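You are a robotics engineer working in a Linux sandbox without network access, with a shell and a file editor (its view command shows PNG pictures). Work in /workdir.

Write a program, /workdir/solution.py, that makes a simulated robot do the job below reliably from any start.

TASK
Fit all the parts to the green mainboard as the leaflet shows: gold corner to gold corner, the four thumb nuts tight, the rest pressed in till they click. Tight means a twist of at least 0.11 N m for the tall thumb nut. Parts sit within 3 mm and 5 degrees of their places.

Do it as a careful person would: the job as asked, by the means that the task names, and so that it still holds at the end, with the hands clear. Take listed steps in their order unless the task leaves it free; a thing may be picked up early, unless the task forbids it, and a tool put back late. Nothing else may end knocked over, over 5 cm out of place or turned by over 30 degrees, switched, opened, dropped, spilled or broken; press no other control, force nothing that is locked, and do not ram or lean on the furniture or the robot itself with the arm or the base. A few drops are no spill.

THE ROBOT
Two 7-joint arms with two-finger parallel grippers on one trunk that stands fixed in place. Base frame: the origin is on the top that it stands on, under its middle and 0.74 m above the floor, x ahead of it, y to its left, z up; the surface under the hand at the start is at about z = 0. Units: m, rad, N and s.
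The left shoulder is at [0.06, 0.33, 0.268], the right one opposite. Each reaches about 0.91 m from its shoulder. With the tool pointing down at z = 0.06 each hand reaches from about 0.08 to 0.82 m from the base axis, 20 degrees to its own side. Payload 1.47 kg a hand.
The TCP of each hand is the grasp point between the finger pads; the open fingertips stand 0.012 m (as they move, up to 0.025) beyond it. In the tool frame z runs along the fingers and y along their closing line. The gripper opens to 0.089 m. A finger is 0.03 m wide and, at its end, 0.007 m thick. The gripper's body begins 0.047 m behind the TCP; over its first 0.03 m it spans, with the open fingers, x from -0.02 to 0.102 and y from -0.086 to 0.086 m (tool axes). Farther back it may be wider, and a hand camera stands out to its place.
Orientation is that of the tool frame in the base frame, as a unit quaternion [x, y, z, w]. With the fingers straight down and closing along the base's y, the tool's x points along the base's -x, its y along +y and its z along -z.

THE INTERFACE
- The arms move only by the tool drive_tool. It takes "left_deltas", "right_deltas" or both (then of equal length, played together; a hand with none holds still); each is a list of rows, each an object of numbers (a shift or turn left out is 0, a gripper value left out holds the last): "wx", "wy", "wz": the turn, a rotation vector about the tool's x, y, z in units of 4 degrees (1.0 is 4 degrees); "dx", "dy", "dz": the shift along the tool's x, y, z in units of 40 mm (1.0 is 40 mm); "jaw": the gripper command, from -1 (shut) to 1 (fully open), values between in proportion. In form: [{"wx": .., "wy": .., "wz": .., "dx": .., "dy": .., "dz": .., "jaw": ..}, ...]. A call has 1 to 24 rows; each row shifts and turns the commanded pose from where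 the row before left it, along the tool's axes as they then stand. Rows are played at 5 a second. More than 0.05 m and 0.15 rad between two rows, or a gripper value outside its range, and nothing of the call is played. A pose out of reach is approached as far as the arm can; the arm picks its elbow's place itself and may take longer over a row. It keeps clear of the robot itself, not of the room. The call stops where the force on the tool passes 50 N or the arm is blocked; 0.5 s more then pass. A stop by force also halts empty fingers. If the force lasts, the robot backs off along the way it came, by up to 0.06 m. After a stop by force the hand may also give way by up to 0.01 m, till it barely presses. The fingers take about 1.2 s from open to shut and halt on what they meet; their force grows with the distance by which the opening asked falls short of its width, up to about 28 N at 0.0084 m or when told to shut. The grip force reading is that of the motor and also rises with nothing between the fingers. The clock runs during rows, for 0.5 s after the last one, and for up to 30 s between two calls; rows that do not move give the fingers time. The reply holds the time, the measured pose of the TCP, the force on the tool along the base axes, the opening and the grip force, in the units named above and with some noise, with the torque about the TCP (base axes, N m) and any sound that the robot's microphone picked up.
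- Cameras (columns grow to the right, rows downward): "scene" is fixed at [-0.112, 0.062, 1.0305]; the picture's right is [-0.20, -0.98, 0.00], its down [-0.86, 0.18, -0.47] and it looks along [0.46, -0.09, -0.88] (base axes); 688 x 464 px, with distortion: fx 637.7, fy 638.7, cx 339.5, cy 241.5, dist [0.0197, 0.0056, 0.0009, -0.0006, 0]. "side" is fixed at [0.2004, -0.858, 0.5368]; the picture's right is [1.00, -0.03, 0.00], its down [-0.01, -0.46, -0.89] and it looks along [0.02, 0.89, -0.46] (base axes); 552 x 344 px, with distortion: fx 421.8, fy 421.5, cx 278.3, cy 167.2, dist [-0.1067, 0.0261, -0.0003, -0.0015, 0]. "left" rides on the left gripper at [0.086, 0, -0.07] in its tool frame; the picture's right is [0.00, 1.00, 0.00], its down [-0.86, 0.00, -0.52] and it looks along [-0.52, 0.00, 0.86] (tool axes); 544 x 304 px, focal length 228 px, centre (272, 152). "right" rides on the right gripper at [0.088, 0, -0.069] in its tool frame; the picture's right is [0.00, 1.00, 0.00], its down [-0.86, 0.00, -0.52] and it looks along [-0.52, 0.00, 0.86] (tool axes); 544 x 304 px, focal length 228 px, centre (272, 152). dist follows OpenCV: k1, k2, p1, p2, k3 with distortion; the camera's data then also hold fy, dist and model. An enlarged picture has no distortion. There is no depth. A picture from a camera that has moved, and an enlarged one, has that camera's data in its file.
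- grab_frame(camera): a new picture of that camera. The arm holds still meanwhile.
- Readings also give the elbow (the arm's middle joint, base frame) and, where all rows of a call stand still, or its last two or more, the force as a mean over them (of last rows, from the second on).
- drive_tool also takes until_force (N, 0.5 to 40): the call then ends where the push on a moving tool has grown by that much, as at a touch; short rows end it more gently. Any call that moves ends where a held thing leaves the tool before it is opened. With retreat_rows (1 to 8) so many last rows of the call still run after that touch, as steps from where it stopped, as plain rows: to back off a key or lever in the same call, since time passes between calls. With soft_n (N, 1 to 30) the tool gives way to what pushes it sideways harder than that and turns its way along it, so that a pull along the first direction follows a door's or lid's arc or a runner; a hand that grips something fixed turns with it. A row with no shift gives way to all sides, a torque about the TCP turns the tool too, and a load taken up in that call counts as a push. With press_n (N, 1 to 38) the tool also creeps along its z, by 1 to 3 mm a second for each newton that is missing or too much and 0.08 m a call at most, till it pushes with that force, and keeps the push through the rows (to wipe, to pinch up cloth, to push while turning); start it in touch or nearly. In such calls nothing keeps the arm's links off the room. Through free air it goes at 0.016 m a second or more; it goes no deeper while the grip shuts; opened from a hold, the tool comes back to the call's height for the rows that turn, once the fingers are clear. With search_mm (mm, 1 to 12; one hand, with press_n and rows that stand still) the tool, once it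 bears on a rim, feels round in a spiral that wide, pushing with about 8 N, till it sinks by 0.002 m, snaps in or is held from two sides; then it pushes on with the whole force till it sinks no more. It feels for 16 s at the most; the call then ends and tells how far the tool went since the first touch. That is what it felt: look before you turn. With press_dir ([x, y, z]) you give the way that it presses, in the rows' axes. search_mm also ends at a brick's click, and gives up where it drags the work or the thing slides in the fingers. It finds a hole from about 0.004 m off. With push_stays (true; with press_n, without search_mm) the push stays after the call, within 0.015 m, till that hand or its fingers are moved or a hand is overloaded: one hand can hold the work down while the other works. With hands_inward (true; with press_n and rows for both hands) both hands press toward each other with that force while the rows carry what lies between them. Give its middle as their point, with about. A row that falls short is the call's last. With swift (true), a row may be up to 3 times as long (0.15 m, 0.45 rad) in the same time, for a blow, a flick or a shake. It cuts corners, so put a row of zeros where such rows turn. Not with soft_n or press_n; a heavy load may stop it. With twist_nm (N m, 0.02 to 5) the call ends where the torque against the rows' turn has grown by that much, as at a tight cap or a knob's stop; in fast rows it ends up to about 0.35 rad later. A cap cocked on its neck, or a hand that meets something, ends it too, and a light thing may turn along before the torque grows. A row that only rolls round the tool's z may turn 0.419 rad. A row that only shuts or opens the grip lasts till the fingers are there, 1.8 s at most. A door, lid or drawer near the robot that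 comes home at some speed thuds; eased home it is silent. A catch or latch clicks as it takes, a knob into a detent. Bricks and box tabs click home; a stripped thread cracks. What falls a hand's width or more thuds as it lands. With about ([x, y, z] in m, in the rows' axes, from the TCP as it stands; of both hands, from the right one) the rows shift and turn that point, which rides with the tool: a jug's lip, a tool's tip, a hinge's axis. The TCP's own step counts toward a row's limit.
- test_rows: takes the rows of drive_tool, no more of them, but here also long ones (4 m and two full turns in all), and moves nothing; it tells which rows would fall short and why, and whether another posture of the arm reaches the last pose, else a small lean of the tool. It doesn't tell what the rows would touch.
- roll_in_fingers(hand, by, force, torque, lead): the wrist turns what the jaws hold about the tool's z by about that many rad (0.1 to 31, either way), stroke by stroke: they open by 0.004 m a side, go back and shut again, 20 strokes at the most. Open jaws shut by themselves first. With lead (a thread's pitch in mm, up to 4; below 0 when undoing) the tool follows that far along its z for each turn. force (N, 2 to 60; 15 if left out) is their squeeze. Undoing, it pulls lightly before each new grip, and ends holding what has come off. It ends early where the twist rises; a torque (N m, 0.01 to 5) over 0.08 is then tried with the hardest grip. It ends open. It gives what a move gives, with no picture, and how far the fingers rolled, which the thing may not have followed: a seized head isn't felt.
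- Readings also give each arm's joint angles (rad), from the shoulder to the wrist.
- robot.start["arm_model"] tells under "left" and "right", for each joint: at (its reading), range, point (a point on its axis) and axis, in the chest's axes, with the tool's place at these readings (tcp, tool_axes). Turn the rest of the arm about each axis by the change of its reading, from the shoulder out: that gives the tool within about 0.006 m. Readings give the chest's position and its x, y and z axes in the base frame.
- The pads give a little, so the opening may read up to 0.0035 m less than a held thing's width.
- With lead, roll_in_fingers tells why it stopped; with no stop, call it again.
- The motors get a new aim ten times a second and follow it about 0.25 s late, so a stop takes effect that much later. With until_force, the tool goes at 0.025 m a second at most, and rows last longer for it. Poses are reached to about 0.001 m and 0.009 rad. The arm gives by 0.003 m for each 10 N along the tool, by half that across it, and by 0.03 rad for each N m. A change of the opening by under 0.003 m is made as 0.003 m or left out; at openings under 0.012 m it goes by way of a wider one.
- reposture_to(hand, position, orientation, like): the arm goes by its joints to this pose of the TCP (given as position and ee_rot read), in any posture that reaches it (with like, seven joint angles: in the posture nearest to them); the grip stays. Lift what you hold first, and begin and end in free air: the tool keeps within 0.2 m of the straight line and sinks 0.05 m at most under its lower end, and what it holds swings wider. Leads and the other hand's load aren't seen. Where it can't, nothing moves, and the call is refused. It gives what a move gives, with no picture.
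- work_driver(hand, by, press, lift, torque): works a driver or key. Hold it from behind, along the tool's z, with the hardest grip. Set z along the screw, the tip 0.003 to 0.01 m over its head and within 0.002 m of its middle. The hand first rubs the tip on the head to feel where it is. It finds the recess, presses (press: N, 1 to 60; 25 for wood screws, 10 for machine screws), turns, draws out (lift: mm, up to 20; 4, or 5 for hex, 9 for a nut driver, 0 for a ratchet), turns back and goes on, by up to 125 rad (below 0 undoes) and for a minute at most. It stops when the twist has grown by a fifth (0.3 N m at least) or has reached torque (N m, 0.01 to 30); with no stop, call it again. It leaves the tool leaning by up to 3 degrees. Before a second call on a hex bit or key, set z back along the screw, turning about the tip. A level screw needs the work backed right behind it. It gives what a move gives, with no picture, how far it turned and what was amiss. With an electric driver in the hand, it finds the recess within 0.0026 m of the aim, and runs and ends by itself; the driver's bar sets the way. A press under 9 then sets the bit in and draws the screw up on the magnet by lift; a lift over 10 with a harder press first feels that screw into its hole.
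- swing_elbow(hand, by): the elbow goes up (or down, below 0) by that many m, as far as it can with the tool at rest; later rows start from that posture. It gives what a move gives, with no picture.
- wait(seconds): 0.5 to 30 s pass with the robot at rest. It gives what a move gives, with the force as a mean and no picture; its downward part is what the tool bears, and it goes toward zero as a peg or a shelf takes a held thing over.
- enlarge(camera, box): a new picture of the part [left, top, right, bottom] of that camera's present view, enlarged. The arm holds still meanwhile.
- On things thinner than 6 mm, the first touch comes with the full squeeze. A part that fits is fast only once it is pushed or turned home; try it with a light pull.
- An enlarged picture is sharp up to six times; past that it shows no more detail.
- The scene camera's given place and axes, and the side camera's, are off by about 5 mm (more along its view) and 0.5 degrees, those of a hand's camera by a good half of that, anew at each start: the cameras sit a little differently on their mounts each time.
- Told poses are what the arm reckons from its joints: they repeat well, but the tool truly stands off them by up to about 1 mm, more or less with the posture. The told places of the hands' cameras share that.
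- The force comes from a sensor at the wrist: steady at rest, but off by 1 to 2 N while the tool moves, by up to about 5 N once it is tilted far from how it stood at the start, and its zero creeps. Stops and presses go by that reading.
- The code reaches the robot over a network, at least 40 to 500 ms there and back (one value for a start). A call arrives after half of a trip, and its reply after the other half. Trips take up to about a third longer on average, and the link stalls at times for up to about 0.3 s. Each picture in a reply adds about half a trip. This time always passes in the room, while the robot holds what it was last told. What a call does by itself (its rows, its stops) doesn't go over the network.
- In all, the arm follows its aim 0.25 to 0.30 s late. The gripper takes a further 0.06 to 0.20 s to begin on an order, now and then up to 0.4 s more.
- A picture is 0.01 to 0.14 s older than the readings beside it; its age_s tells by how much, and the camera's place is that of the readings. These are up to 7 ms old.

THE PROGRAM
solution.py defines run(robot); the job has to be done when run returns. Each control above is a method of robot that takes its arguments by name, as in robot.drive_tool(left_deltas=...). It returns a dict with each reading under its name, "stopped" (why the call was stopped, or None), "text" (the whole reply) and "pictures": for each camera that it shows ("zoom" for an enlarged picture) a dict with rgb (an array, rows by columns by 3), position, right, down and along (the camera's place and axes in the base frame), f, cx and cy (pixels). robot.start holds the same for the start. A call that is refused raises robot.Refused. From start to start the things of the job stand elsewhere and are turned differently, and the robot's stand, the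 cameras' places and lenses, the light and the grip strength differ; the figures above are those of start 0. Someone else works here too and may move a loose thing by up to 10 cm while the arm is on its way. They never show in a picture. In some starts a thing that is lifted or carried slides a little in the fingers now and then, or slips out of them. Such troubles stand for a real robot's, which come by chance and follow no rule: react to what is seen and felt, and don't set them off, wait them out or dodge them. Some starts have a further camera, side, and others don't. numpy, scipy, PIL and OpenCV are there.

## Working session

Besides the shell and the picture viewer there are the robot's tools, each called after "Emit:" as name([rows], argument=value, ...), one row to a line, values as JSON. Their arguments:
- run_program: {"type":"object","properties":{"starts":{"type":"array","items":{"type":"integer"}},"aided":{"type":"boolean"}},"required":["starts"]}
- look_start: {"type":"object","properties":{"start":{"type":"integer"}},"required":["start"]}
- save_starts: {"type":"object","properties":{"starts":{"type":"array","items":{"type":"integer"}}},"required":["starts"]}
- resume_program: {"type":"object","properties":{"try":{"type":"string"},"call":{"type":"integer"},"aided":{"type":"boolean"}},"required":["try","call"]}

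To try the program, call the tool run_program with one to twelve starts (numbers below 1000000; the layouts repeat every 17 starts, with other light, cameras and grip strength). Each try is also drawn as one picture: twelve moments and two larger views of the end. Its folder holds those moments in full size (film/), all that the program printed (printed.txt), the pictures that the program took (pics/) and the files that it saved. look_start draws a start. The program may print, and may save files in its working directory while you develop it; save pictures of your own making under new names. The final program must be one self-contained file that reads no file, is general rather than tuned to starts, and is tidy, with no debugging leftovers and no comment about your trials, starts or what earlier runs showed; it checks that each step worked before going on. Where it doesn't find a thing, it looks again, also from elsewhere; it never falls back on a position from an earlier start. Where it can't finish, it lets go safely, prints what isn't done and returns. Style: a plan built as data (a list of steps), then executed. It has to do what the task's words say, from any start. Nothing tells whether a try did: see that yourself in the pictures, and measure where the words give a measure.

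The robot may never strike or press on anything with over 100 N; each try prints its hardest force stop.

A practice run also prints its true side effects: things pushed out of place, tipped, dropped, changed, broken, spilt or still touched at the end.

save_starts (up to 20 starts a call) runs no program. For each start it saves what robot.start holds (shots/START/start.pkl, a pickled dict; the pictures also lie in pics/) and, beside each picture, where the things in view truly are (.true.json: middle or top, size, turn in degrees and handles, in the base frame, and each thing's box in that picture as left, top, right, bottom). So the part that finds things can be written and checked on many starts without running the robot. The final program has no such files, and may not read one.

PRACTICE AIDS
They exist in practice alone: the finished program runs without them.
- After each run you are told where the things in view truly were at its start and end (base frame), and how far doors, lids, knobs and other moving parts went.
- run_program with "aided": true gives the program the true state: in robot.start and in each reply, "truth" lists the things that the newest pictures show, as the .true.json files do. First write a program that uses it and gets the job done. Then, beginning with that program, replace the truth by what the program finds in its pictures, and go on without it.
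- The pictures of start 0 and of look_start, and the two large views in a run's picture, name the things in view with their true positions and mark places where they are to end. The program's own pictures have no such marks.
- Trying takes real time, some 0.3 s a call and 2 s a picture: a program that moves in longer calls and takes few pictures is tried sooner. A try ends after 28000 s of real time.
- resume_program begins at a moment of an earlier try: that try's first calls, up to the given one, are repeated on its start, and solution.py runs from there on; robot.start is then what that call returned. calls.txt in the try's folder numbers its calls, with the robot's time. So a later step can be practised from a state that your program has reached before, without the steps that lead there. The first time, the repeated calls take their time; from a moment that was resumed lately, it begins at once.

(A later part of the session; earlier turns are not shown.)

```bash
cd /workdir && cat src/00_head.py src/10_geometry.py src/20_arm.py
```

```text
import itertools
from contextlib import suppress
from dataclasses import dataclass, field
from functools import cached_property, lru_cache

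import cv2
import numpy as np
from scipy.optimize import least_squares
from scipy.sparse.csgraph import dijkstra
from scipy.spatial import KDTree
from scipy.spatial.transform import Rotation
# ---------------------------------------------------------------------------
# Geometry. Lengths are in mm throughout; poses are 4 x 4 matrices.
# ---------------------------------------------------------------------------

X, Y, Z = np.eye(3)


def pose(R=None, p=(0, 0, 0)):
    T = np.eye(4)
    if R is not None:
        T[:3, :3] = R
    T[:3, 3] = p
    return T


def shift(x=0.0, y=0.0, z=0.0):
    return pose(None, (x, y, z))


def rotation(axis, degrees):
    return Rotation.from_rotvec(np.radians(degrees) * np.asarray(axis, float)).as_matrix()


def turn(axis, degrees):
    return pose(rotation(axis, degrees))


def inverse(T):
    return pose(T[:3, :3].T, -T[:3, :3].T @ T[:3, 3])


def apply(T, points):
    return np.asarray(points, float) @ T[:3, :3].T + T[:3, 3]


def apply_each(poses, points):
    """The points under each of many poses."""
    return points @ poses[:, :3, :3].swapaxes(1, 2) + poses[:, None, :3, 3]


def step_pose(v):
    """The pose of a shift v[:3] and a rotation vector v[3:]."""
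    return pose(Rotation.from_rotvec(v[3:6]).as_matrix(), v[:3])


def rotvec(R):
    return Rotation.from_matrix(R).as_rotvec()


def angle_between(A, B):
    return np.degrees(np.linalg.norm(rotvec(A[:3, :3].T @ B[:3, :3])))


def distance(A, B):
    return np.linalg.norm(A[:3, 3] - B[:3, 3])


def dot(a, b):
    return np.einsum("...i,...i", a, b)


def length(v):
    return np.sqrt(dot(v, v))


def unit(v):
    v = np.asarray(v, float)
    return v / (length(v)[..., None] + 1e-12)


def shuffled(values):
    return np.random.default_rng(0).permutation(values)


def box(x0, x1, y0, y1, z0, z1, colour=""):
    return (x0, x1, y0, y1, z0, z1, colour, False)


def block(x, y, wide, deep, z0, z1, colour=""):
    return box(x - wide / 2, x + wide / 2, y - deep / 2, y + deep / 2, z0, z1, colour)


def rod(x, y, diameter, z0, z1, colour=""):
    return block(x, y, diameter, diameter, z0, z1, colour)[:-1] + (True,)


def frame(x, y, wide, deep, wall, z0, z1, colour):
    """Four walls round an opening."""
    a, b = (wide - wall) / 2, (deep - wall) / 2
    return ([block(x + s * a, y, wall, deep, z0, z1, colour) for s in (-1, 1)]
            + [block(x, y + s * b, wide, wall, z0, z1, colour) for s in (-1, 1)])


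class Shape:
    """A union of boxes and upright rods, with sample points along its edges."""

    def __init__(self, solids, step=2.0):
        self.solids = list(solids)
        bounds = np.array([s[:6] for s in solids], float).reshape(-1, 3, 2)
        self.mid = bounds.mean(2)
        self.half = (bounds[:, :, 1] - bounds[:, :, 0]) / 2
        self.colour = np.array([s[6] for s in solids])
        self.round = np.array([s[7] for s in solids])
        self.low, self.high = bounds[:, :, 0].min(0), bounds[:, :, 1].max(0)
        self.centre = (self.low + self.high) / 2
        self.radius = np.linalg.norm(self.high - self.low) / 2
        self.step = step

    def distances(self, points, which=slice(None)):
        """Signed distance of each point from each solid."""
        x, y, z = (np.abs(points[..., i, None] - self.mid[which, i]) for i in range(3))
        is_round = self.round[which]
        if is_round.any():
            x, y = np.where(is_round, np.sqrt(x * x + y * y), x), np.where(is_round, -1e3, y)
        x, y, z = (d - half for d, half in zip((x, y, z), self.half[which].T))
        outside = np.sqrt(sum(np.maximum(d, 0) ** 2 for d in (x, y, z)))
        return outside + np.minimum(np.maximum(np.maximum(x, y), z), 0)

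    def distance(self, points):
        return self.distances(points).min(-1)

    def hides(self, points, eye):
        """Whether the shape stands between each point and the eye."""
        if not len(points):
            return np.zeros(0, bool)
        middle = points.mean(0)
        sight, towards = eye - middle, self.mid - middle
        aside = towards - np.clip(towards @ sight / (sight @ sight), 0, 1)[:, None] * sight
        k = length(aside) < length(self.half) + length(points - middle).max()
        if not k.any():
            return np.zeros(len(points), bool)
        half, is_round = self.half[k], self.round[k]
        o = points[:, None] - self.mid[k]
        d = (eye - points + 1e-9)[:, None]
        enter, leave = np.zeros(o.shape[:2]), np.ones(o.shape[:2])
        for i in range(3):
            a, b = (-half[:, i] - o[..., i]) / d[..., i], (half[:, i] - o[..., i]) / d[..., i]
            enter, leave = np.maximum(enter, np.minimum(a, b)), np.minimum(leave, np.maximum(a, b))
        if is_round.any():
            o, d = o[:, is_round, :2], d[..., :2]
            dd, od = dot(d, d), dot(o, d)
            root = np.sqrt(np.maximum(od ** 2 - dd * (dot(o, o) - half[is_round, 0] ** 2), 0))
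            enter[:, is_round] = np.maximum(enter[:, is_round], (-od - root) / dd)
            leave[:, is_round] = np.minimum(leave[:, is_round], (-od + root) / dd)
        return (leave > enter).any(1)

    def _along(self, extent):
        n = max(1, int(round(extent / self.step)))
        return (np.arange(n) + 0.5) / n * 2 - 1

    @cached_property
    def edges(self):
        """Points on the edges in random order, with both face normals and a way out.

        Where like edges crowd together, as on fins, they are sampled more thinly.
        """
        rows = []
        for k, half in enumerate(self.half):
            if self.round[k]:
                a = np.pi * self._along(max(2 * np.pi * half[0], 10 * self.step))
                rows += [(k, r + s * Z, r, s * Z) for s in (-1, 1)
                         for r in np.outer(np.cos(a), X) + np.outer(np.sin(a), Y)]
                continue
            for i, (t, m, n) in enumerate(((X, Y, Z), (Y, Z, X), (Z, X, Y))):
                if 2 * half[i] > 0.45 * self.step:
                    rows += [(k, u * t + a * m + b * n, a * m, b * n) for a in (-1, 1)
                             for b in (-1, 1) for u in self._along(2 * half[i])]
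        k, u, m, n = (np.array(column) for column in zip(*rows))
        points = self.mid[k] + self.half[k] * u
        alike = self.colour[k][:, None] == self.colour
        beside = [self.distances(points + 0.12 * s * (m - n)) < 0 for s in (1, -1)]
        buried = self.distance(points + 0.12 * (m + n)) < 0
        filled = [b.any(1) for b in beside]
        seam = ((beside[0] | beside[1]) & alike).any(1) & (filled[0] ^ filled[1]) & ~buried
        keep = np.flatnonzero(~seam & ~(buried & filled[0] & filled[1]))
        lines = np.c_[points, 99 * np.abs(np.cross(m, n)), 99 * (m + n)][keep]
        crowd = KDTree(lines).query_ball_point(lines, 9, return_length=True) * self.step / 18
        keep = shuffled(keep[shuffled(len(keep)) * crowd < 1.3 * len(keep)])
        out = np.where(buried[:, None], np.where(filled[0][:, None], n - m, m - n), m + n)
        return points[keep], np.cross(m, n)[keep], out[keep], m[keep], n[keep]

    def outline(self, eye, most):
        """About that many edge points seen from eye, with their directions and weights."""
        points, tangent, out, m, n = (column[:2 * most] for column in self.edges)
        sight = unit(eye - points)
        facing = np.minimum(dot(m, sight), dot(n, sight))
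        columns = [(points, tangent, out, np.where(facing < 0, 1.0, np.minimum(3 * facing, 0.6)))]
        for j in np.flatnonzero(self.round & (self.half[:, 2] > 0.3)):
            v = (eye - self.mid[j])[:2]
            spread = np.arccos(min(1.0, self.half[j, 0] / (np.hypot(*v) + 1e-9)))
            heights = self._along(2 * self.half[j, 2] * len(points) / len(self.edges[0]))
            a = np.repeat(np.arctan2(v[1], v[0]) + np.array([-spread, spread]), len(heights))
            r = np.stack([np.cos(a), np.sin(a), 0 * a], 1)
            up = np.outer(np.r_[heights, heights], Z)
            columns.append((self.mid[j] + self.half[j] * (r + up), 0 * r + Z, r, np.ones(len(r))))
        points, tangent, out, weight = (np.concatenate(column) for column in zip(*columns))
        seen = ~self.hides(points + 0.06 * out, eye)
        return points[seen], tangent[seen], weight[seen]

    def bulk(self, eye):
        """How large the shape looks from eye, as a weight of about 1."""
        faces = np.prod(self.high - self.low) / (self.high - self.low)
        return (faces @ np.abs(unit(eye - self.centre)) / np.linalg.norm(faces)) ** 0.3

    def patches(self, eye, most):
        """Up to that many surface points seen from eye, with their colours and weights."""
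        points, colours, normals = (column[:4 * most] for column in self.skin)
        facing = dot(normals, unit(eye - points))
        seen = np.flatnonzero(facing > 0.15)
        seen = seen[~self.hides(points[seen] + 0.05 * normals[seen], eye)][:most]
        return points[seen], colours[seen], facing[seen]

    @cached_property
    def skin(self):
        """Points on the surface with their colours and normals, the rare colours early."""
        rows = []
        for k, (mid, half) in enumerate(zip(self.mid, self.half)):
            ticks = [h * self._along(2 * h) for h in half]
            for i, axis in enumerate((X, Y, Z)):
                for s in (-1, 1):
                    face = ticks[:i] + [[s * half[i]]] + ticks[i + 1:]
                    p = np.stack(np.meshgrid(*face), -1).reshape(-1, 3)
                    normal = np.tile(s * axis, (len(p), 1))
                    if self.round[k]:
                        p[:, :2] = unit(p[:, :2]) * np.abs(p[:, :2]).max(1, keepdims=True)
                        normal = normal if i == 2 else unit(p * [1, 1, 0])
                    rows.append((mid + p, np.full(len(p), k), normal))
        points, k, normals = (np.concatenate(column) for column in zip(*rows))
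        colours = self.colour[k]
        outer = np.flatnonzero((self.nearness(points + 0.03 * normals, 1) > 0) & (colours != ""))
        _, group, counts = np.unique(colours[outer], return_inverse=True, return_counts=True)
        outer = outer[np.argsort(shuffled(len(outer)) * np.sqrt(counts[group]))]
        return points[outer], colours[outer], normals[outer]

    @cached_property
    def wire(self):
        """Points along the edges of all solids, corners included."""
        points = []
        for mid, half, is_round in zip(self.mid, self.half, self.round):
            step = max(3.0, min(half.min() / 2, half.max() / 8, 15))
            ticks = [np.linspace(-h, h, 1 + int(np.ceil(2 * h / step))) for h in half]
            if is_round:
                a = np.linspace(0, 2 * np.pi, 12, endpoint=False)
                points += [mid + np.stack([half[0] * np.cos(a), half[0] * np.sin(a), 0 * a + z], 1)
                           for z in ticks[2]]
                continue
            for i in range(3):
                lines = [t if j == i else t[[0, -1]] for j, t in enumerate(ticks)]
                points.append(mid + np.stack(np.meshgrid(*lines), -1).reshape(-1, 3))
        return np.unique(np.concatenate(points).round(2), axis=0)

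    @cached_property
    def balls(self):
        """Rows of centre and radius: spheres that cover the shape."""
        rows = []
        for mid, half in zip(self.mid, self.half):
            n = np.ceil(half / max(17, half.min()) - 1e-6).astype(int)
            cells = np.meshgrid(*[((np.arange(k) + 0.5) / k * 2 - 1) * h for k, h in zip(n, half)])
            rows += [(*(mid + c), 0.9 * np.linalg.norm(half / n))
                     for c in np.stack(cells, -1).reshape(-1, 3)]
        return np.array(rows)

    def nearness(self, points, enough):
        """Each point's distance from the shape, told only up to enough."""
        result = np.array(np.broadcast_to(enough, points.shape[:-1]), float)
        near = (np.abs(points - self.centre) - (self.high - self.centre)).max(-1) < result
        if near.any():
            p, best = points[near], result[near]
            low, high = (p - best[:, None]).min(0), (p + best[:, None]).max(0)
            which = np.flatnonzero(((self.mid + self.half > low)
                                    & (self.mid - self.half < high)).all(1))
            for chunk in np.array_split(which, 1 + len(which) * len(p) // 100000):
                if len(chunk):
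                    best = np.minimum(best, self.distances(p, chunk).min(-1))
            result[near] = best
        return result


def gap(a, A, b, B, enough=6.0):
    """The distance between shape a at pose A and shape b at pose B, up to enough."""
    T = inverse(B) @ A
    if np.linalg.norm(apply(T, a.centre) - b.centre) > a.radius + b.radius + enough:
        return enough
    return min(b.nearness(apply(T, a.wire), enough).min(),
               a.nearness(apply(inverse(T), b.wire), enough).min())
# ---------------------------------------------------------------------------
# The arms and grippers
# ---------------------------------------------------------------------------

SIDES = ("left", "right")
SHOULDER = {"left": np.array([60.0, 330, 268]), "right": np.array([60.0, -330, 268])}
JOINT_SIGN = {"left": np.array([-1.0, 1, -1, -1, -1, 1, -1]),
              "right": np.array([1.0, 1, 1, -1, 1, 1, 1])}
JOINT_ZERO = np.array([0, 0, 0, np.pi, 0, 0, 0])
JOINT_LOW = np.array([-3.054, -2.024, -3.054, -0.052, -3.054, -1.658, -3.054])
JOINT_HIGH = np.array([3.054, 2.059, 3.054, 3.159, 3.054, 3.106, 3.054])
LINKS = ((0, 0, 0), (0, -1, 0), (0, 1, 293), (52.5, 1, 0), (77.5, 1, 342.5), (0, 1, 0),
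         (76, -1, 246.8))
TWISTS = {k: turn(X, 90 * k) for k in (-1, 0, 1)}

# Spheres round the arm: link, centre in that link's frame, radius.
ARM_BALLS = np.array([
    (1, 0, 0, 0, 68), (1, 0, 0, 65, 58), (1, 0, -75, 50, 60), (2, 0, 0, -145, 60),
    (2, 18, 0, -72, 62), (3, 0, 0, 45, 58), (3, 0, 0, -55, 58), (3, 35, -55, -60, 60),
    (3, 70, -120, -40, 58), (3, 77, -170, 0, 50), (4, 0, 0, -112, 56), (4, 0, 0, -56, 66),
    (5, 0, 0, 38, 50), (5, 0, 0, -38, 50), (5, 76, 5, 0, 54), (5, 76, 60, 0, 46)], float)
UPPER_ARM, WRIST = slice(0, 5), slice(12, None)

# The robot's standing parts: the post on its swivel, and the two columns.
TRUNK = Shape(
    [rod(0, 0, 98, 0, 40), block(0, 0, 76, 76, 40, 92), box(-120, 69, -26, 26, 90, 118),
     box(-160, 20, -22, 22, 118, 700)]
    + [rod(60, y, diameter, 0, top) for y in (-330, 330)
       for diameter, top in ((128, 14), (106, 190))])

# The hand camera in the tool's frame, as its maker gives it.
LENS = pose(np.array([[0, 1, 0], [-0.8566, 0, -0.516], [-0.516, 0, 0.8566]]).T, (87, 0, -70))
FULL_OPENING = 89.0
PAD_HALF = 16.0


def tip(width):
    """How far the fingertips stand beyond the TCP at this opening."""
    return np.sqrt(55 ** 2 - (width / 2 - 9) ** 2) - 30


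@lru_cache(None)
def _fingers(width):
    w, t = width / 2, tip(width)
    finger = [(PAD_HALF, w, w + 7, t - 41, t), (8, w + 7, w + 13.5, t - 56, t - 8),
              (14, w + 6, w + 30, t - 66, t - 43), (14, w + 20, w + 50, t - 82, t - 56)]
    return Shape([box(-x, x, *sorted((s * y0, s * y1)), z0, z1)
                  for x, y0, y1, z0, z1 in finger for s in (-1, 1)])


@lru_cache(None)
def _gripper(width):
    return Shape(_fingers(width).solids + [
        box(-27, 27, -51, 51, -75, -46), box(-36, 36, -51, 51, -150, -75),
        box(-56, -33, -17, 17, -120, -80), box(75, 108, -15, 15, -98, -65),
        box(35, 85, -7, 7, -128, -92), rod(0, 0, 78, -190, -150)])


def fingers(width):
    """The shape of the two fingers in the tool's frame."""
    return _fingers(round(float(np.clip(width, 0, FULL_OPENING)) * 2) / 2)


def gripper(width):
    """The whole gripper's shape in the tool's frame."""
    return _gripper(round(float(np.clip(width, 0, FULL_OPENING)) * 2) / 2)


def link_poses(side, joints):
    """The frames of the seven links; the last is the tool's."""
    angles = np.asarray(joints) * JOINT_SIGN[side] + JOINT_ZERO
    T, frames = pose(None, SHOULDER[side]), []
    for i, (a, twist, d) in enumerate(LINKS):
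        M = np.zeros(angles.shape[:-1] + (4, 4))
        M[..., 0, 0] = M[..., 1, 1] = np.cos(angles[..., i])
        M[..., 1, 0] = np.sin(angles[..., i])
        M[..., 0, 1] = -M[..., 1, 0]
        M[..., 2:, 2:] = [[1, d], [0, 1]]
        T = T @ TWISTS[twist] @ shift(a) @ M
        frames.append(T)
    return np.stack(frames, -3)


def postures(side, T, count=180, margin=0.1):
    """Sets of joint angles that bring the tool to T, sampled over the last joint."""
    R = T[:3, :3]
    (_, _, upper), (a3, _, _), (a4, _, fore), _, (a6, _, tool) = LINKS[2:]
    c7 = np.linspace(JOINT_LOW[6] + margin, JOINT_HIGH[6] - margin, count)
    s, c = np.sin(c7)[:, None], np.cos(c7)[:, None]
    x6, z6 = c * R[:, 0] - s * R[:, 1], -s * R[:, 0] - c * R[:, 1]
    v = T[:3, 3] - tool * R[:, 2] - a6 * x6 - SHOULDER[side]
    l1, l2 = np.hypot(upper, a3), np.hypot(a4, fore)
    found = []
    with np.errstate(invalid="ignore"):
        c4 = (np.arctan2(a3 * fore + upper * a4, a3 * a4 - upper * fore)
              - np.arccos((dot(v, v) - l1 ** 2 - l2 ** 2) / (2 * l1 * l2)))
        s4, k4 = np.sin(c4)[:, None], np.cos(c4)[:, None]
        across, along = a4 + a3 * k4 + upper * s4, fore + a3 * s4 - upper * k4
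        flat = v - dot(v, z6)[:, None] * z6
        share = along / np.linalg.norm(flat, axis=1, keepdims=True)
        for wrist in (1, -1):
            z5 = share * unit(flat) + wrist * np.sqrt(1 - share ** 2) * np.cross(z6, unit(flat))
            x4 = (v - along * z5) / across
            z4 = np.cross(z5, x4)
            x3, z3 = k4 * x4 + s4 * z5, s4 * x4 - k4 * z5
            c5 = np.arctan2(dot(z6, x4), -dot(z6, z4))
            x5 = np.cos(c5)[:, None] * x4 + np.sin(c5)[:, None] * z4
            c6 = np.arctan2(dot(x6, z5), dot(x6, x5))
            for g in (1, -1):
                found.append(np.stack([
                    np.arctan2(g * z3[:, 1], g * z3[:, 0]), g * np.arccos(z3[:, 2]),
                    np.arctan2(g * np.cross(z3, x3)[:, 2], -g * x3[:, 2]), c4, c5, c6, c7], 1))
        q = (np.vstack(found) - JOINT_ZERO) * JOINT_SIGN[side]
        return q[((q > JOINT_LOW + margin) & (q < JOINT_HIGH - margin)).all(1)]


def strain(joints):
    """How awkward each posture is: near a limit, twisted, stretched or with the wrist straight."""
    room = np.minimum(joints - JOINT_LOW, JOINT_HIGH - joints)
    q = np.moveaxis(joints, -1, 0)
    return (4 * (np.maximum(0.55 - room, 0) ** 2).sum(-1) + 0.25 * q[2] ** 2 + 0.06 * q[4] ** 2
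            + 0.02 * q[6] ** 2 + 2.5 * np.clip(0.45 - q[5], 0, 1) + 1.5 * np.maximum(0.9 - q[3], 0)
            + np.maximum(np.abs(q[1]) - 0.7, 0) + np.maximum(np.abs(q[0]) - 1.9, 0))
```

```bash
cd /workdir && cat src/30_vision.py src/40_models.py
```

```text
# ---------------------------------------------------------------------------
# Pictures, and fitting solid models to them
# ---------------------------------------------------------------------------

# For each colour: its hue and the tolerance on that, then its range of saturation and of brightness.
COLOURS = {
    "red": (355, 16, 0.50, 1.1, 0.10, 1.1), "orange": (22, 9, 0.55, 1.1, 0.20, 1.1),
    "copper": (20, 16, 0.22, 1.1, 0.08, 1.1), "gold": (38, 14, 0.30, 1.1, 0.15, 1.1),
    "yellow": (50, 9, 0.50, 1.1, 0.20, 1.1), "green": (135, 35, 0.30, 1.1, 0.06, 1.1),
    "blue": (218, 16, 0.55, 1.1, 0.06, 1.1), "purple": (268, 20, 0.35, 1.1, 0.12, 1.1),
    "white": (0, 360, -0.1, 0.22, 0.40, 1.1), "metal": (0, 360, -0.1, 0.24, 0.16, 1.1),
    "black": (0, 360, -0.1, 1.1, -0.1, 0.24)}
SQUARE = np.ones((3, 3), np.uint8)


def likeness(hsv, colour):
    """How well each pixel agrees with the named colour, from 0 to 1."""
    hue, tolerance, dull, vivid, dark, bright = COLOURS[colour]
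    h, s, v = np.moveaxis(hsv, -1, 0)
    margins = ((tolerance - np.abs((h - hue + 180) % 360 - 180)) / 8, (s - dull) / 0.12,
               (vivid - s) / 0.12, (v - dark) / 0.1, (bright - v) / 0.1)
    return np.clip(0.5 + np.minimum.reduce(margins), 0, 1)


def slopes(rgb, blur):
    """The colour gradients of a picture, scaled so that its grain stays under about 1."""
    tone = cv2.GaussianBlur((rgb.astype(np.float32) / 255) ** 0.75, (0, 0), blur)
    gx, gy = cv2.Sobel(tone, -1, 1, 0), cv2.Sobel(tone, -1, 0, 1)
    size = np.sqrt(dot(gx[::3, ::3], gx[::3, ::3]) + dot(gy[::3, ::3], gy[::3, ::3]))
    grain = 2.2 * np.percentile(np.r_[size[size > 0], 0], 30) + 0.012
    return gx / grain, gy / grain


def sample(image, pixels):
    pixels = pixels.astype(np.float32)
    return cv2.remap(image, pixels[..., 0], pixels[..., 1], cv2.INTER_LINEAR)


def hidden(points, eye, things):
    """Whether any of the posed shapes stands between each point and the eye."""
    result, middle = np.zeros(len(points), bool), points.mean(0)
    if things:
        sight = eye - middle
        towards = np.array([T[:3, :3] @ shape.centre + T[:3, 3] for shape, T in things]) - middle
        aside = towards - np.clip(towards @ sight / (sight @ sight), 0, 1)[:, None] * sight
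        for (shape, T), room in zip(things, length(aside) - length(points - middle).max()):
            if room < shape.radius:
                result |= shape.hides((points - T[:3, 3]) @ T[:3, :3], (eye - T[:3, 3]) @ T[:3, :3])
    return result


class View:
    """A picture without distortion; T is its camera's pose (x right, y down, z ahead)."""

    def __init__(self, rgb, T, f, cx, cy):
        self.rgb, self.T, self.f, self.c = np.ascontiguousarray(rgb), T, f, np.array([cx, cy])
        self.size = np.array(rgb.shape[1::-1])
        self.screens = []

    @property
    def eye(self):
        return self.T[:3, 3]

    @cached_property
    def slopes(self):
        return slopes(self.rgb, 1.1)

    @cached_property
    def hsv(self):
        return cv2.cvtColor(cv2.GaussianBlur(self.rgb.astype(np.float32) / 255, (0, 0), 1.0),
                            cv2.COLOR_RGB2HSV)

    def project(self, points):
        q = (points - self.eye) @ self.T[:3, :3]
        return self.c + self.f * q[..., :2] / np.maximum(q[..., 2:], 1.0)

    def cast(self, points, z):
        """Where the lines of sight through the points meet the level z."""
        rays = points - self.eye
        return self.eye + rays * ((z - self.eye[2]) / rays[..., 2:])

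    def scale(self, point):
        """Pixels for each mm at that point."""
        return self.f / max((point - self.eye) @ self.T[:3, 2], 1.0)

    def shows(self, points, others=()):
        """Whether each point is in the picture, and not behind a gripper or one of the others."""
        uv = self.project(points)
        seen = ((uv > 3) & (uv < self.size - 4)).all(-1)
        if seen.any():
            lifted = (points + 1.5 * unit(self.eye - points))[seen]
            seen[seen] = ~hidden(lifted, self.eye, (*self.screens, *others))
        return seen

    def edge_strength(self, pixels, normals):
        """How strong an edge with these normals is at these pixels (n by m by 2)."""
        gx, gy = (sample(g, pixels) for g in self.slopes)
        nx, ny = normals.astype(np.float32).T[:, :, None, None]
        across, along = gx * nx + gy * ny, gy * nx - gx * ny
        return length(across) - 1.2 * length(along)


class Tracing:
    """The edges of a shape that a picture should show, and where it does show edges."""

    def __init__(self, view, shape, T, others, most):
        local, tangent, weight = shape.outline(apply(inverse(T), view.eye), most)
        points = apply(T, local)
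        self.view, self.scale = view, view.scale(apply(T, shape.centre))
        along = view.project(apply(T, local + tangent)) - view.project(points)
        weight = weight * np.minimum(length(along) / self.scale, 1)
        keep = view.shows(points, others) & (weight > 0.1)
        self.local, self.tangent, self.weight = local[keep], tangent[keep], weight[keep]
        self.whole = weight.sum() + 1e-9

    def match(self, T, reach):
        """For each point the best edge within reach: its offset, quality and plane of sight."""
        view, sigma = self.view, max(reach * self.scale, 1.5)
        if not len(self.local):
            return np.zeros(0), np.zeros(0), np.zeros((0, 3))
        uv = view.project(apply(T, self.local))
        along = unit(view.project(apply(T, self.local + self.tangent)) - uv)
        normal = along[:, ::-1] * [-1, 1]
        stride = max(1.0, sigma / 6)
        n = int(np.ceil(2.2 * sigma / stride))
        steps = np.arange(-n, n + 1) * stride
        line = uv[:, None] + steps[:, None] * normal[:, None]
        g = sum(view.edge_strength(line + s * along[:, None], normal) for s in (-1.5, 1.5)) / 2
        inner = g[:, 1:-1]
        peak = (inner >= g[:, :-2]) & (inner > g[:, 2:]) & (inner > 0.7)
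        worth = peak * np.sqrt(np.clip(inner, 0, 30)) * np.exp(-0.5 * (steps[1:-1] / sigma) ** 2)
        rows, best = np.arange(len(g)), worth.argmax(1) + 1
        a, b, c = g[rows, best - 1], g[rows, best], g[rows, best + 1]
        between = np.clip(0.5 * (a - c) / np.minimum(a - 2 * b + c, -1e-6), -0.5, 0.5)
        offset = steps[best] + stride * between
        quality = peak[rows, best - 1] * np.clip((b - 0.4) / 2.0, 0, 1)
        planes = unit(np.c_[view.f * normal, dot(view.c - uv, normal) - offset])
        return offset, quality, planes @ view.T[:3, :3].T

    def agreement(self, T):
        """The weighted number of points that lie on an edge."""
        offset, quality, _ = self.match(T, 0.5)
        near = np.exp(-0.5 * (offset / max(0.5 * self.scale, 1.1)) ** 2)
        return (self.weight * quality * near).sum()


def fit(shape, T, views, spread, reaches=(2.0, 1.2, 0.7, 0.4), others=(), pivot=None, most=260):
    """Move the shape from T till its edges lie on those of the pictures.

    Spread is how far it is likely to be off, in mm and degrees, along the pivot's axes.
    """
    pivot = pose(None, apply(T, shape.centre)) if pivot is None else pivot
    from_pivot, axes = inverse(pivot) @ T, pivot[:3, :3]
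    stiffness = 1 / (np.asarray(spread) * np.repeat([1, np.pi / 180], 3)) ** 2
    v, traced = np.zeros(6), np.full(6, np.inf)
    for reach in reaches:
        if np.abs((v - traced) * np.repeat([1, 50], 3)).max() > 3:
            tracings, traced = [Tracing(view, shape, T, others, most) for view in views], v
        matches = [tracing.match(T, reach) for tracing in tracings]
        for _ in range(2):
            H, g = np.diag(stiffness), stiffness * v
            for t, (_, quality, planes) in zip(tracings, matches):
                points = apply(T, t.local)
                miss = dot(points - t.view.eye, planes)
                J = np.c_[planes @ axes, np.cross(points - apply(pivot, v[:3]), planes) @ axes]
                noise = max(0.2, 0.5 / t.scale)
                w = 40 * t.weight * quality / t.whole / noise ** 2 / (1 + (2 * miss / reach) ** 2)
                H, g = H + (J.T * w) @ J, g + (J.T * w) @ miss
            v = v - np.linalg.solve(H, g)
            T = pivot @ step_pose(v) @ from_pivot
    return T


def judge(shape, T, views, others=()):
    """How well the pictures bear out the shape at T: by edges, by colours, and the share seen."""
    edges, colours, seen = np.zeros(2), np.zeros(2), 0.0
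    for view in views:
        tracing = Tracing(view, shape, T, others, 300)
        edges += tracing.agreement(T), tracing.weight.sum()
        seen += tracing.weight.sum() / tracing.whole / len(views)
        points, names, weight = shape.patches(apply(inverse(T), view.eye), 150)
        points = apply(T, points)
        weight = weight * view.shows(points, others)
        columns, rows = np.clip(view.project(points), 0, view.size - 1).round().astype(int).T
        for name in set(names):
            k = names == name
            colours += weight[k] @ likeness(view.hsv[rows[k], columns[k]], name), weight[k].sum()
    return edges[0] / (edges[1] + 1), colours[0] / (colours[1] + 0.5), seen


def merit(shape, T, views, others=()):
    """The judgement as one number: 0 for nothing there, 1 for a perfect match.

    A pose that would explain only a small patch of the pictures counts for less.
    """
    edges, colours, seen = judge(shape, T, views, others)
    bulk = np.mean([shape.bulk(apply(inverse(T), view.eye)) for view in views])
    return edges * np.sqrt(colours) * min(1.0, seen / 0.6) * bulk


class Chart:
    """A picture redrawn on a level square, for trying a shape at all its cells at once."""

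    def __init__(self, view, centre, half, pitch):
        self.view, self.centre, self.pitch = view, np.asarray(centre, float), pitch
        self.middle = int(half / pitch)
        x, y = np.meshgrid(*[np.arange(-self.middle, self.middle + 1) * pitch] * 2)
        grid = self.centre + np.stack([x, y, 0 * x], -1)
        blur = 0.4 * pitch * view.scale(self.centre) + 0.1
        rgb = sample(cv2.GaussianBlur(view.rgb, (0, 0), blur), view.project(grid))
        self.hsv = cv2.cvtColor(rgb.astype(np.float32) / 255, cv2.COLOR_RGB2HSV)
        gx, gy = slopes(rgb, 0.6)
        xx, xy, yy = dot(gx, gx), dot(gx, gy), dot(gy, gy)
        size = np.sqrt(xx + yy)
        self.angle = np.arctan2(2 * xy, xx - yy) / 2
        self.strength = np.clip((size - 1) / 4, 0, 1) * (size > 0.8 * cv2.dilate(size, SQUARE))
        self.ground = view.cast(grid[::2, ::2], 0)
        self.shown = np.ones(self.ground.shape[:2], bool)
        self.cover([])

    def cover(self, things):
        """Leave out what these things hide."""
        self.shown &= self.view.shows(self.ground, things)
        self.open = cv2.erode(cv2.resize(self.shown.astype(np.uint8), self.angle.shape), SQUARE)
        self.layers = {}
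        return self

    def cells(self, points):
        flat = self.view.cast(points, self.centre[2]) - self.centre
        return np.round(np.clip(flat[:, :2] / self.pitch, -9999, 9999)).astype(np.int32)

    def layer(self, key):
        """The evidence at each cell for a colour, or for an edge in one of eight directions."""
        if key not in self.layers:
            if key in COLOURS:
                layer = np.where(self.open, likeness(self.hsv, key), 0.2) - 0.5
            else:
                along = np.maximum(np.cos(2 * self.angle - key * np.pi / 4), 0) ** 2
                along = (along * self.strength * self.open).astype(np.float32)
                wide = cv2.dilate(along, SQUARE)
                layer = 0.3 * along + 0.7 * wide - 0.5 * cv2.blur(wide, (11, 11))
            self.layers[key] = layer.astype(np.float32)
        return self.layers[key]

    def total(self, cells, keys, weights):
        """For each cell, the weighted sum of the keyed layers at these offsets from it."""
        n = len(self.open)
        result = np.zeros((n, n), np.float32)
        weights = weights / (weights.sum() + 1e-9)
        for (x, y), key, w in zip(cells.tolist(), keys.tolist(), weights.tolist()):
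            if max(abs(x), abs(y)) < n:
                to = result[max(-y, 0):n - max(y, 0), max(-x, 0):n - max(x, 0)]
                layer = self.layer(key)[max(y, 0):n + min(y, 0), max(x, 0):n + min(x, 0)]
                cv2.scaleAdd(layer, w, to, to)
        return result

    def places(self, shape, T, count=1, detail=70):
        """Slide the shape over the level from T; the scores and poses of its best places."""
        eye, level = apply(inverse(T), self.view.eye), self.centre[2]
        local, tangent, weight = shape.outline(eye, detail)
        a, b = (self.view.cast(apply(T, p), level) for p in (local, local + tangent))
        across = np.round(np.arctan2((b - a)[:, 0], (a - b)[:, 1]) * 8 / np.pi).astype(int) % 8
        weight = weight * np.minimum(length(b - a), 1)
        score = self.total(self.cells(a), across, weight)
        points, names, weight = shape.patches(eye, detail // 2)
        score += 0.5 * self.total(self.cells(apply(T, points)), names, weight)
        score *= shape.bulk(eye)
        depth = (apply(T, shape.centre) - self.view.eye)[2] / (level - self.view.eye[2])
        found = []
        for _ in range(count):
            _, best, _, cell = cv2.minMaxLoc(score)
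            found.append((best, shift(*(np.array(cell) - self.middle) * self.pitch * depth) @ T))
            cv2.circle(score, cell, int(0.3 * shape.radius / self.pitch), -1, -1)
        return found

    def search(self, shape, poses, count=1, detail=70):
        """The best places for all of the poses, the best first."""
        return sorted((place for T in poses for place in self.places(shape, T, count, detail)),
                      key=lambda place: -place[0])
# ---------------------------------------------------------------------------
# The things. In the board's frame x runs to the right, y away from the reader
# of its print and z up from the bench. A part's origin is the middle of its foot.
# ---------------------------------------------------------------------------

PCB_TOP = 28.0
CORNERS = [(i, j) for i in (-1, 1) for j in (-1, 1)]
CPU_AT = np.array([31.0, -40.0])
STUDS = [CPU_AT + (34 * i, 29 * j) for i, j in CORNERS]
MEMORY_SLOTS = [(x, -38.0) for x in (-33, -57, -81, -105)]


def socket(x, y, wide, deep, top, colour, wall=1.3):
    return frame(x, y, wide, deep, wall, PCB_TOP, top, colour)


def cpu_guides():
    x, y = CPU_AT
    return [block(x + i * a, y + j * b, wide, deep, PCB_TOP, 35.1,
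                  "gold" if i == j == -1 else "black") for i, j in CORNERS
            for a, b, wide, deep in ((17.25, 21.5, 10.7, 2.2), (21.5, 17.25, 2.2, 10.7))]


def fins(count, wide, deep, thickness, z0, z1, colour):
    ends = (wide - thickness) / 2
    return [block(x, 0, thickness, deep, z0, z1, colour) for x in np.linspace(-ends, ends, count)]


BOARD = Shape(
    [box(-120.5, 123.5, -110, 110, 26.4, PCB_TOP, "green"),
     block(*CPU_AT, 31, 31, PCB_TOP, 32.2, "gold"), rod(9.5, 58, 20, PCB_TOP, 32.6, "metal"),
     box(83, 109, 92.8, 102, PCB_TOP, 38.4, "black"),
     box(103.4, 124.5, -74, -40, PCB_TOP, 41.5, "blue")]
    + [box(103.4, 124.5, y0, y1, PCB_TOP, top, "metal")
       for y0, y1, top in ((-17.2, 2, 55), (-38.3, -22.3, 44.5), (-96, -80, 55))]
    + socket(-100, 94, 15.2, 7.9, 35.7, "white") + socket(-100, 56, 21.5, 8.3, 35.7, "orange")
    + socket(5, 94, 17.2, 9.7, 38.7, "yellow") + socket(51, 97, 18.4, 9.3, 35.7, "purple")
    + socket(75, 64, 40.7, 7.9, 36.4, "black") + socket(37, 27, 90.7, 8, 36.5, "blue")
    + socket(-51, 66, 44.3, 34.3, 33.3, "black") + socket(31, -98, 62.2, 16.5, 33.3, "black")
    + [block(*at, 7.6, 139.8, PCB_TOP, 34.9, "black") for at in MEMORY_SLOTS] + cpu_guides()
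    + [rod(*at, d, z0, z1, "metal") for at in STUDS
       for d, z0, z1 in ((8, PCB_TOP, 39.75), (5, 39.75, 53.35))]
    + [block(85.1, y, 8.3, 8.3, PCB_TOP, 34.8, "black") for y in range(-78, 0, 12)]
    + [rod(95.9, y, 6, PCB_TOP, 35.6, "metal") for y in range(-78, 0, 12)], step=4)

# The mat that carries the board, with its tray and the parts' holders.
MAT = Shape([box(-316, 324, -125, 125, 0, 10)])
TRAY = Shape([box(-127, 130, -119, 119, 10, 26)])
HOLDERS = Shape(
    [block(1.5 + 135 * i, 108 * j, 7, 36, 10, 24) for i, j in CORNERS]
    + [block(1.5 + 119 * i, 123.5 * j, 26, 5, 10, 24) for i, j in CORNERS]
    + [block(x, y, wide, deep, 10, top) for x, y, wide, deep, top in (
        (172.3, 85.4, 29, 16, 18.6), (217.3, 85.4, 26, 17, 18.8), (260.4, 85.4, 24.5, 17.2, 21.6),
        (302.1, 85.4, 23, 15.8, 18.3), (-243.4, 50, 104, 21, 19), (-233.4, 95.9, 54, 21, 19),
        (196, -24.7, 49, 9, 17), (196, -84.1, 49, 9, 17), (-289.9, -79.7, 22, 22, 22))]
    + [block(-163 - 28 * k, -48, 12.5, 140, 10, 17.7) for k in range(4)]
    + [rod(x, y, 4.6, 10, 19.7) for x in (263.6, 307.6) for y in (-34.4, -84.4)])

# The room that the things beside the mat take up: a box of rags, a glove and another job.
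NEIGHBOURS = Shape(
    [box(342, 540, 3, 272, 0, 97), box(365, 515, 30, 245, 0, 140), box(-500, -338, -90, 70, 0, 45),
     box(540, 1200, 20, 350, 0, 400), box(520, 1200, -300, 20, 0, 130)])

LEAFLET = Shape([box(-210, 210, 0, 3, 0, 297, "white")], step=12)
LEAFLET_LEAN = turn(X, -29)

# The room that is kept clear of as long as the leaflet, the parts or the bench are not yet seen.
LEAFLET_ROOM = Shape([box(-320, 330, y, 420, 0, top) for y, top in ((135, 90), (185, 180), (235, 270))])
PARTS_ROOM = Shape([box(-400, 400, -200, 200, 0, 60)])
UNSEEN = Shape([box(140, 900, -900, 900, 0, 150), box(460, 900, -900, 900, 0, 300)])


@dataclass(eq=False)
class Kind:
    """A kind of part.

    Each grip is a solid and the axis along which the jaws span it. Each rest is a direction
    of the part that can point up as it lies. Mouth is the height at which it meets its socket.
    Symmetry is the number of ways round that it fits, or 0 for any.
    """
    name: str
    colour: str
    solids: list
    grips: list
    rests: list
    mouth: float
    symmetry: int = 2
    bulk: list = None
    mass: float = 0.02

    @cached_property
    def shape(self):
        """As the cameras see it."""
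        size = Shape(self.solids).radius
        return Shape(self.solids, step=float(np.clip(size / 16, 1.2, 3.5)))

    @cached_property
    def body(self):
        """As the fingers meet it."""
        return Shape(self.bulk or self.solids)

    @property
    def pitch(self):
        """The size of the cells in which to search for it."""
        return 1.2 if self.shape.radius < 35 else 2.0

    @lru_cache(None)
    def stances(self, leaning):
        """Poses in which it can rest on the level 0 over the origin, or also lean there."""
        lean = min(25, 800 / self.shape.radius)
        leans = [np.eye(3)] + [rotation(axis, lean) for axis in (X, -X, Y, -Y) if leaning]
        poses = []
        for up, R in itertools.product(unit(self.rests), leans):
            T = pose(R @ Rotation.align_vectors([Z], [up])[0].as_matrix()) @ shift(*-self.shape.centre)
            T[2, 3] -= apply(T, self.body.wire)[:, 2].min()
            ways = self.symmetry if abs(up[2]) > 0.99 else 1
            poses += [turn(Z, yaw) @ T for yaw in range(0, 360 // (ways or 4), 10 if ways else 45)]
        return np.array(poses)


def module(name, colour, plug, wide, deep, height, mouth):
    case = block(0, 0, wide, deep, plug[2], height, colour)
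    pins = block(0, 0, *plug[:2], 0, plug[2], "black")
    middle = 0.41 * plug[2] + 0.59 * height
    label = block(0, 0, 15.2, deep + 0.1, middle - 4.5, middle + 4.5)
    return Kind(name, colour, [pins, case, label], [(case, 1), (case, 0)], [Z, Y, X], mouth,
                bulk=[pins, case])


def heat_sink(name, colour, count, wide, deep, height, mass):
    whole = block(0, 0, wide, deep, 0, height, colour)
    return Kind(name, colour, [block(0, 0, wide, deep, 0, 5.5, colour)]
                + fins(count, wide, deep, 1.6, 5.5, height, colour),
                [(whole, 1), (whole, 0), (whole, 2)], [Z, Y, -Z] + [X] * (wide < 50), 33.3,
                bulk=[whole], mass=mass)


PROCESSOR = Kind(
    "processor", "metal",
    [block(0, 0, 38, 38, 0, 1.5, "green"), block(0, 0, 32.4, 32.4, 1.5, 5, "metal"),
     box(-16, -11, -16, -11, 4.9, 5.06, "gold")],
    [(block(0, 0, 38, 38, 0, 5), axis) for axis in (0, 1)], [Z, -Z], 35.1, symmetry=1,
    bulk=[block(0, 0, 38, 38, 0, 5)])
BLUE_SINK = heat_sink("blue heat sink", "blue", 11, 40, 30, 19, 0.03)
NARROW_SINK = heat_sink("narrow heat sink", "metal", 16, 58, 12, 22, 0.03)
COPPER_SINK = Kind(
    "copper heat sink", "copper",
    [block(0, 0, 84, 76, 4, 7, "copper"), block(0, 0, 32, 32, 0, 4, "copper")]
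    + fins(15, 50, 75, 1.2, 7, 29, "copper")
    + [rod(34 * i, 29 * j, 6.2, 6.95, 7.05) for i, j in CORNERS],
    [(block(0, 0, 50, 75, 7, 29), 0), (block(0, 0, 50, 75, 7, 29), 1)], [Z, -Z, Y], 49.4, mass=0.36,
    bulk=[block(0, 0, 84, 76, 4, 7), block(0, 0, 32, 32, 0, 4), block(0, 0, 50, 75, 7, 29)])
NUT = Kind(
    "thumb nut", "metal",
    [rod(0, 0, 10.6, 0, 2, "metal"), rod(0, 0, 9.1, 2, 27.5, "metal"),
     rod(0, 0, 19.6, 27.5, 42, "metal")],
    [(rod(0, 0, 20, 28, 42), 0), (rod(0, 0, 11, 0, 28), 0)], [X + 0.16 * Z, Z, -Z], 53.35, symmetry=0, mass=0.03,
    bulk=[rod(0, 0, 20, 28, 42), rod(0, 0, 11, 0, 28)])
MEMORY = Kind(
    "memory stick", "red",
    [block(0, 0, 1.4, 133, 0, 31), block(0, 0, 6.6, 128.5, 6.8, 31.7, "red"),
     box(-3.36, 3.36, 43, 58, 19.5, 31.76, "white")],
    [(block(0, 0, 6.8, 128, 7, 32), 0), (block(0, 0, 1.4, 128, 0, 32), 2)], [Z, X, -X], 34.9, symmetry=1)
SECURITY = module("security module", "purple", (13, 4, 7), 18.7, 9.6, 31, 35.7)
KEY = module("licence key", "yellow", (12, 4.5, 10.5), 18, 9, 46, 38.7)
BOOT = module("boot module", "orange", (16, 3, 7), 25.8, 9, 39, 35.7)
BEEPER = Kind(
    "beeper", "white",
    [block(0, 0, 10, 2.6, 0, 7, "black"), rod(0, 0, 15.9, 7, 21.8, "white"),
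     rod(0, 0, 2.7, 21.75, 21.85)],
    [(rod(0, 0, 16, 7, 22), 0)], [Z, X, Y, X + Y, X - Y, -Z], 35.7)
GRAPHICS = Kind(
    "graphics card", "blue",
    [block(0, 0, 84.5, 1.6, 0, 7.5, "gold"), box(-61, 86.5, -0.8, 0.8, 7.5, 61.8, "black"),
     box(-58, 58.8, -6.5, 6.5, 9, 61.4, "black"), box(-45, 48.3, -7.5, 7.5, 53.7, 61.7, "blue"),
     box(72, 86.5, -2.5, 7.3, 15, 30.6, "metal"), box(72, 86.5, -2.5, 7.3, 37, 53.7, "metal"),
     box(86.5, 87.5, -3, 14.8, 7.5, 69.6, "metal")],
    [(box(-45, 48, -7.5, 7.5, 40, 62), 1), (box(-42, 42, -0.8, 0.8, 0, 62), 2)], [Z, Y, -Y], 36.5,
    symmetry=1, mass=0.15)
NETWORK = Kind(
    "network card", "green",
    [block(0, 0, 34.6, 1.6, 0, 7.5, "gold"), box(-34, 48, -0.8, 0.8, 7.5, 51.4, "green"),
     box(-23.9, 8, -4.9, 4.9, 15.9, 49.2, "metal"), box(48, 49, -2.9, 15, 7.5, 59.5, "metal")]
    + [box(12, 22.8, -3.6, 3.6, z, z + 13, "black") for z in (16.5, 34)]
    + [box(27, 48, -5, 5, z, z + 16, "metal") for z in (13.8, 32.6)],
    [(box(-24, 8, -5, 5, 16, 49), 1), (box(-17, 17, -0.8, 0.8, 0, 51.4), 2),
     (box(-34, -18, -0.8, 0.8, 7.5, 51.4), 2)], [Z, Y, -Y], 36.4, symmetry=1, mass=0.04)


# The kinds that are easiest to tell come first, so that they are not taken for the others.
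KINDS = [COPPER_SINK, GRAPHICS, MEMORY, NETWORK, BLUE_SINK, KEY, BOOT, SECURITY, PROCESSOR, BEEPER,
         NARROW_SINK, NUT]


@dataclass(frozen=True)
class Step:
    """Fit one part of this kind at this seat on the board, and fasten it in this way."""
    kind: Kind
    seat: tuple
    fastening: str


PLAN = [
    Step(PROCESSOR, (*CPU_AT, 32.2), "lay"),
    Step(BLUE_SINK, (-51, 66, 29), "click"),
    Step(NARROW_SINK, (31, -98, 29), "click"),
    Step(COPPER_SINK, (*CPU_AT, 37.2), "lay"),
    *[Step(NUT, (*STUDS[k], 44.2), "screw") for k in (0, 3, 1, 2)],
    *[Step(MEMORY, (*at, 29), "click") for at in MEMORY_SLOTS],
    Step(SECURITY, (51, 97, 28.8), "click"),
    Step(KEY, (5, 94, 28.8), "click"),
    Step(BEEPER, (-100, 94, 28.8), "click"),
    Step(BOOT, (-100, 56, 28.8), "click"),
    Step(GRAPHICS, (37, 27, 29), "click"),
    Step(NETWORK, (75, 64, 29), "click"),
]
```

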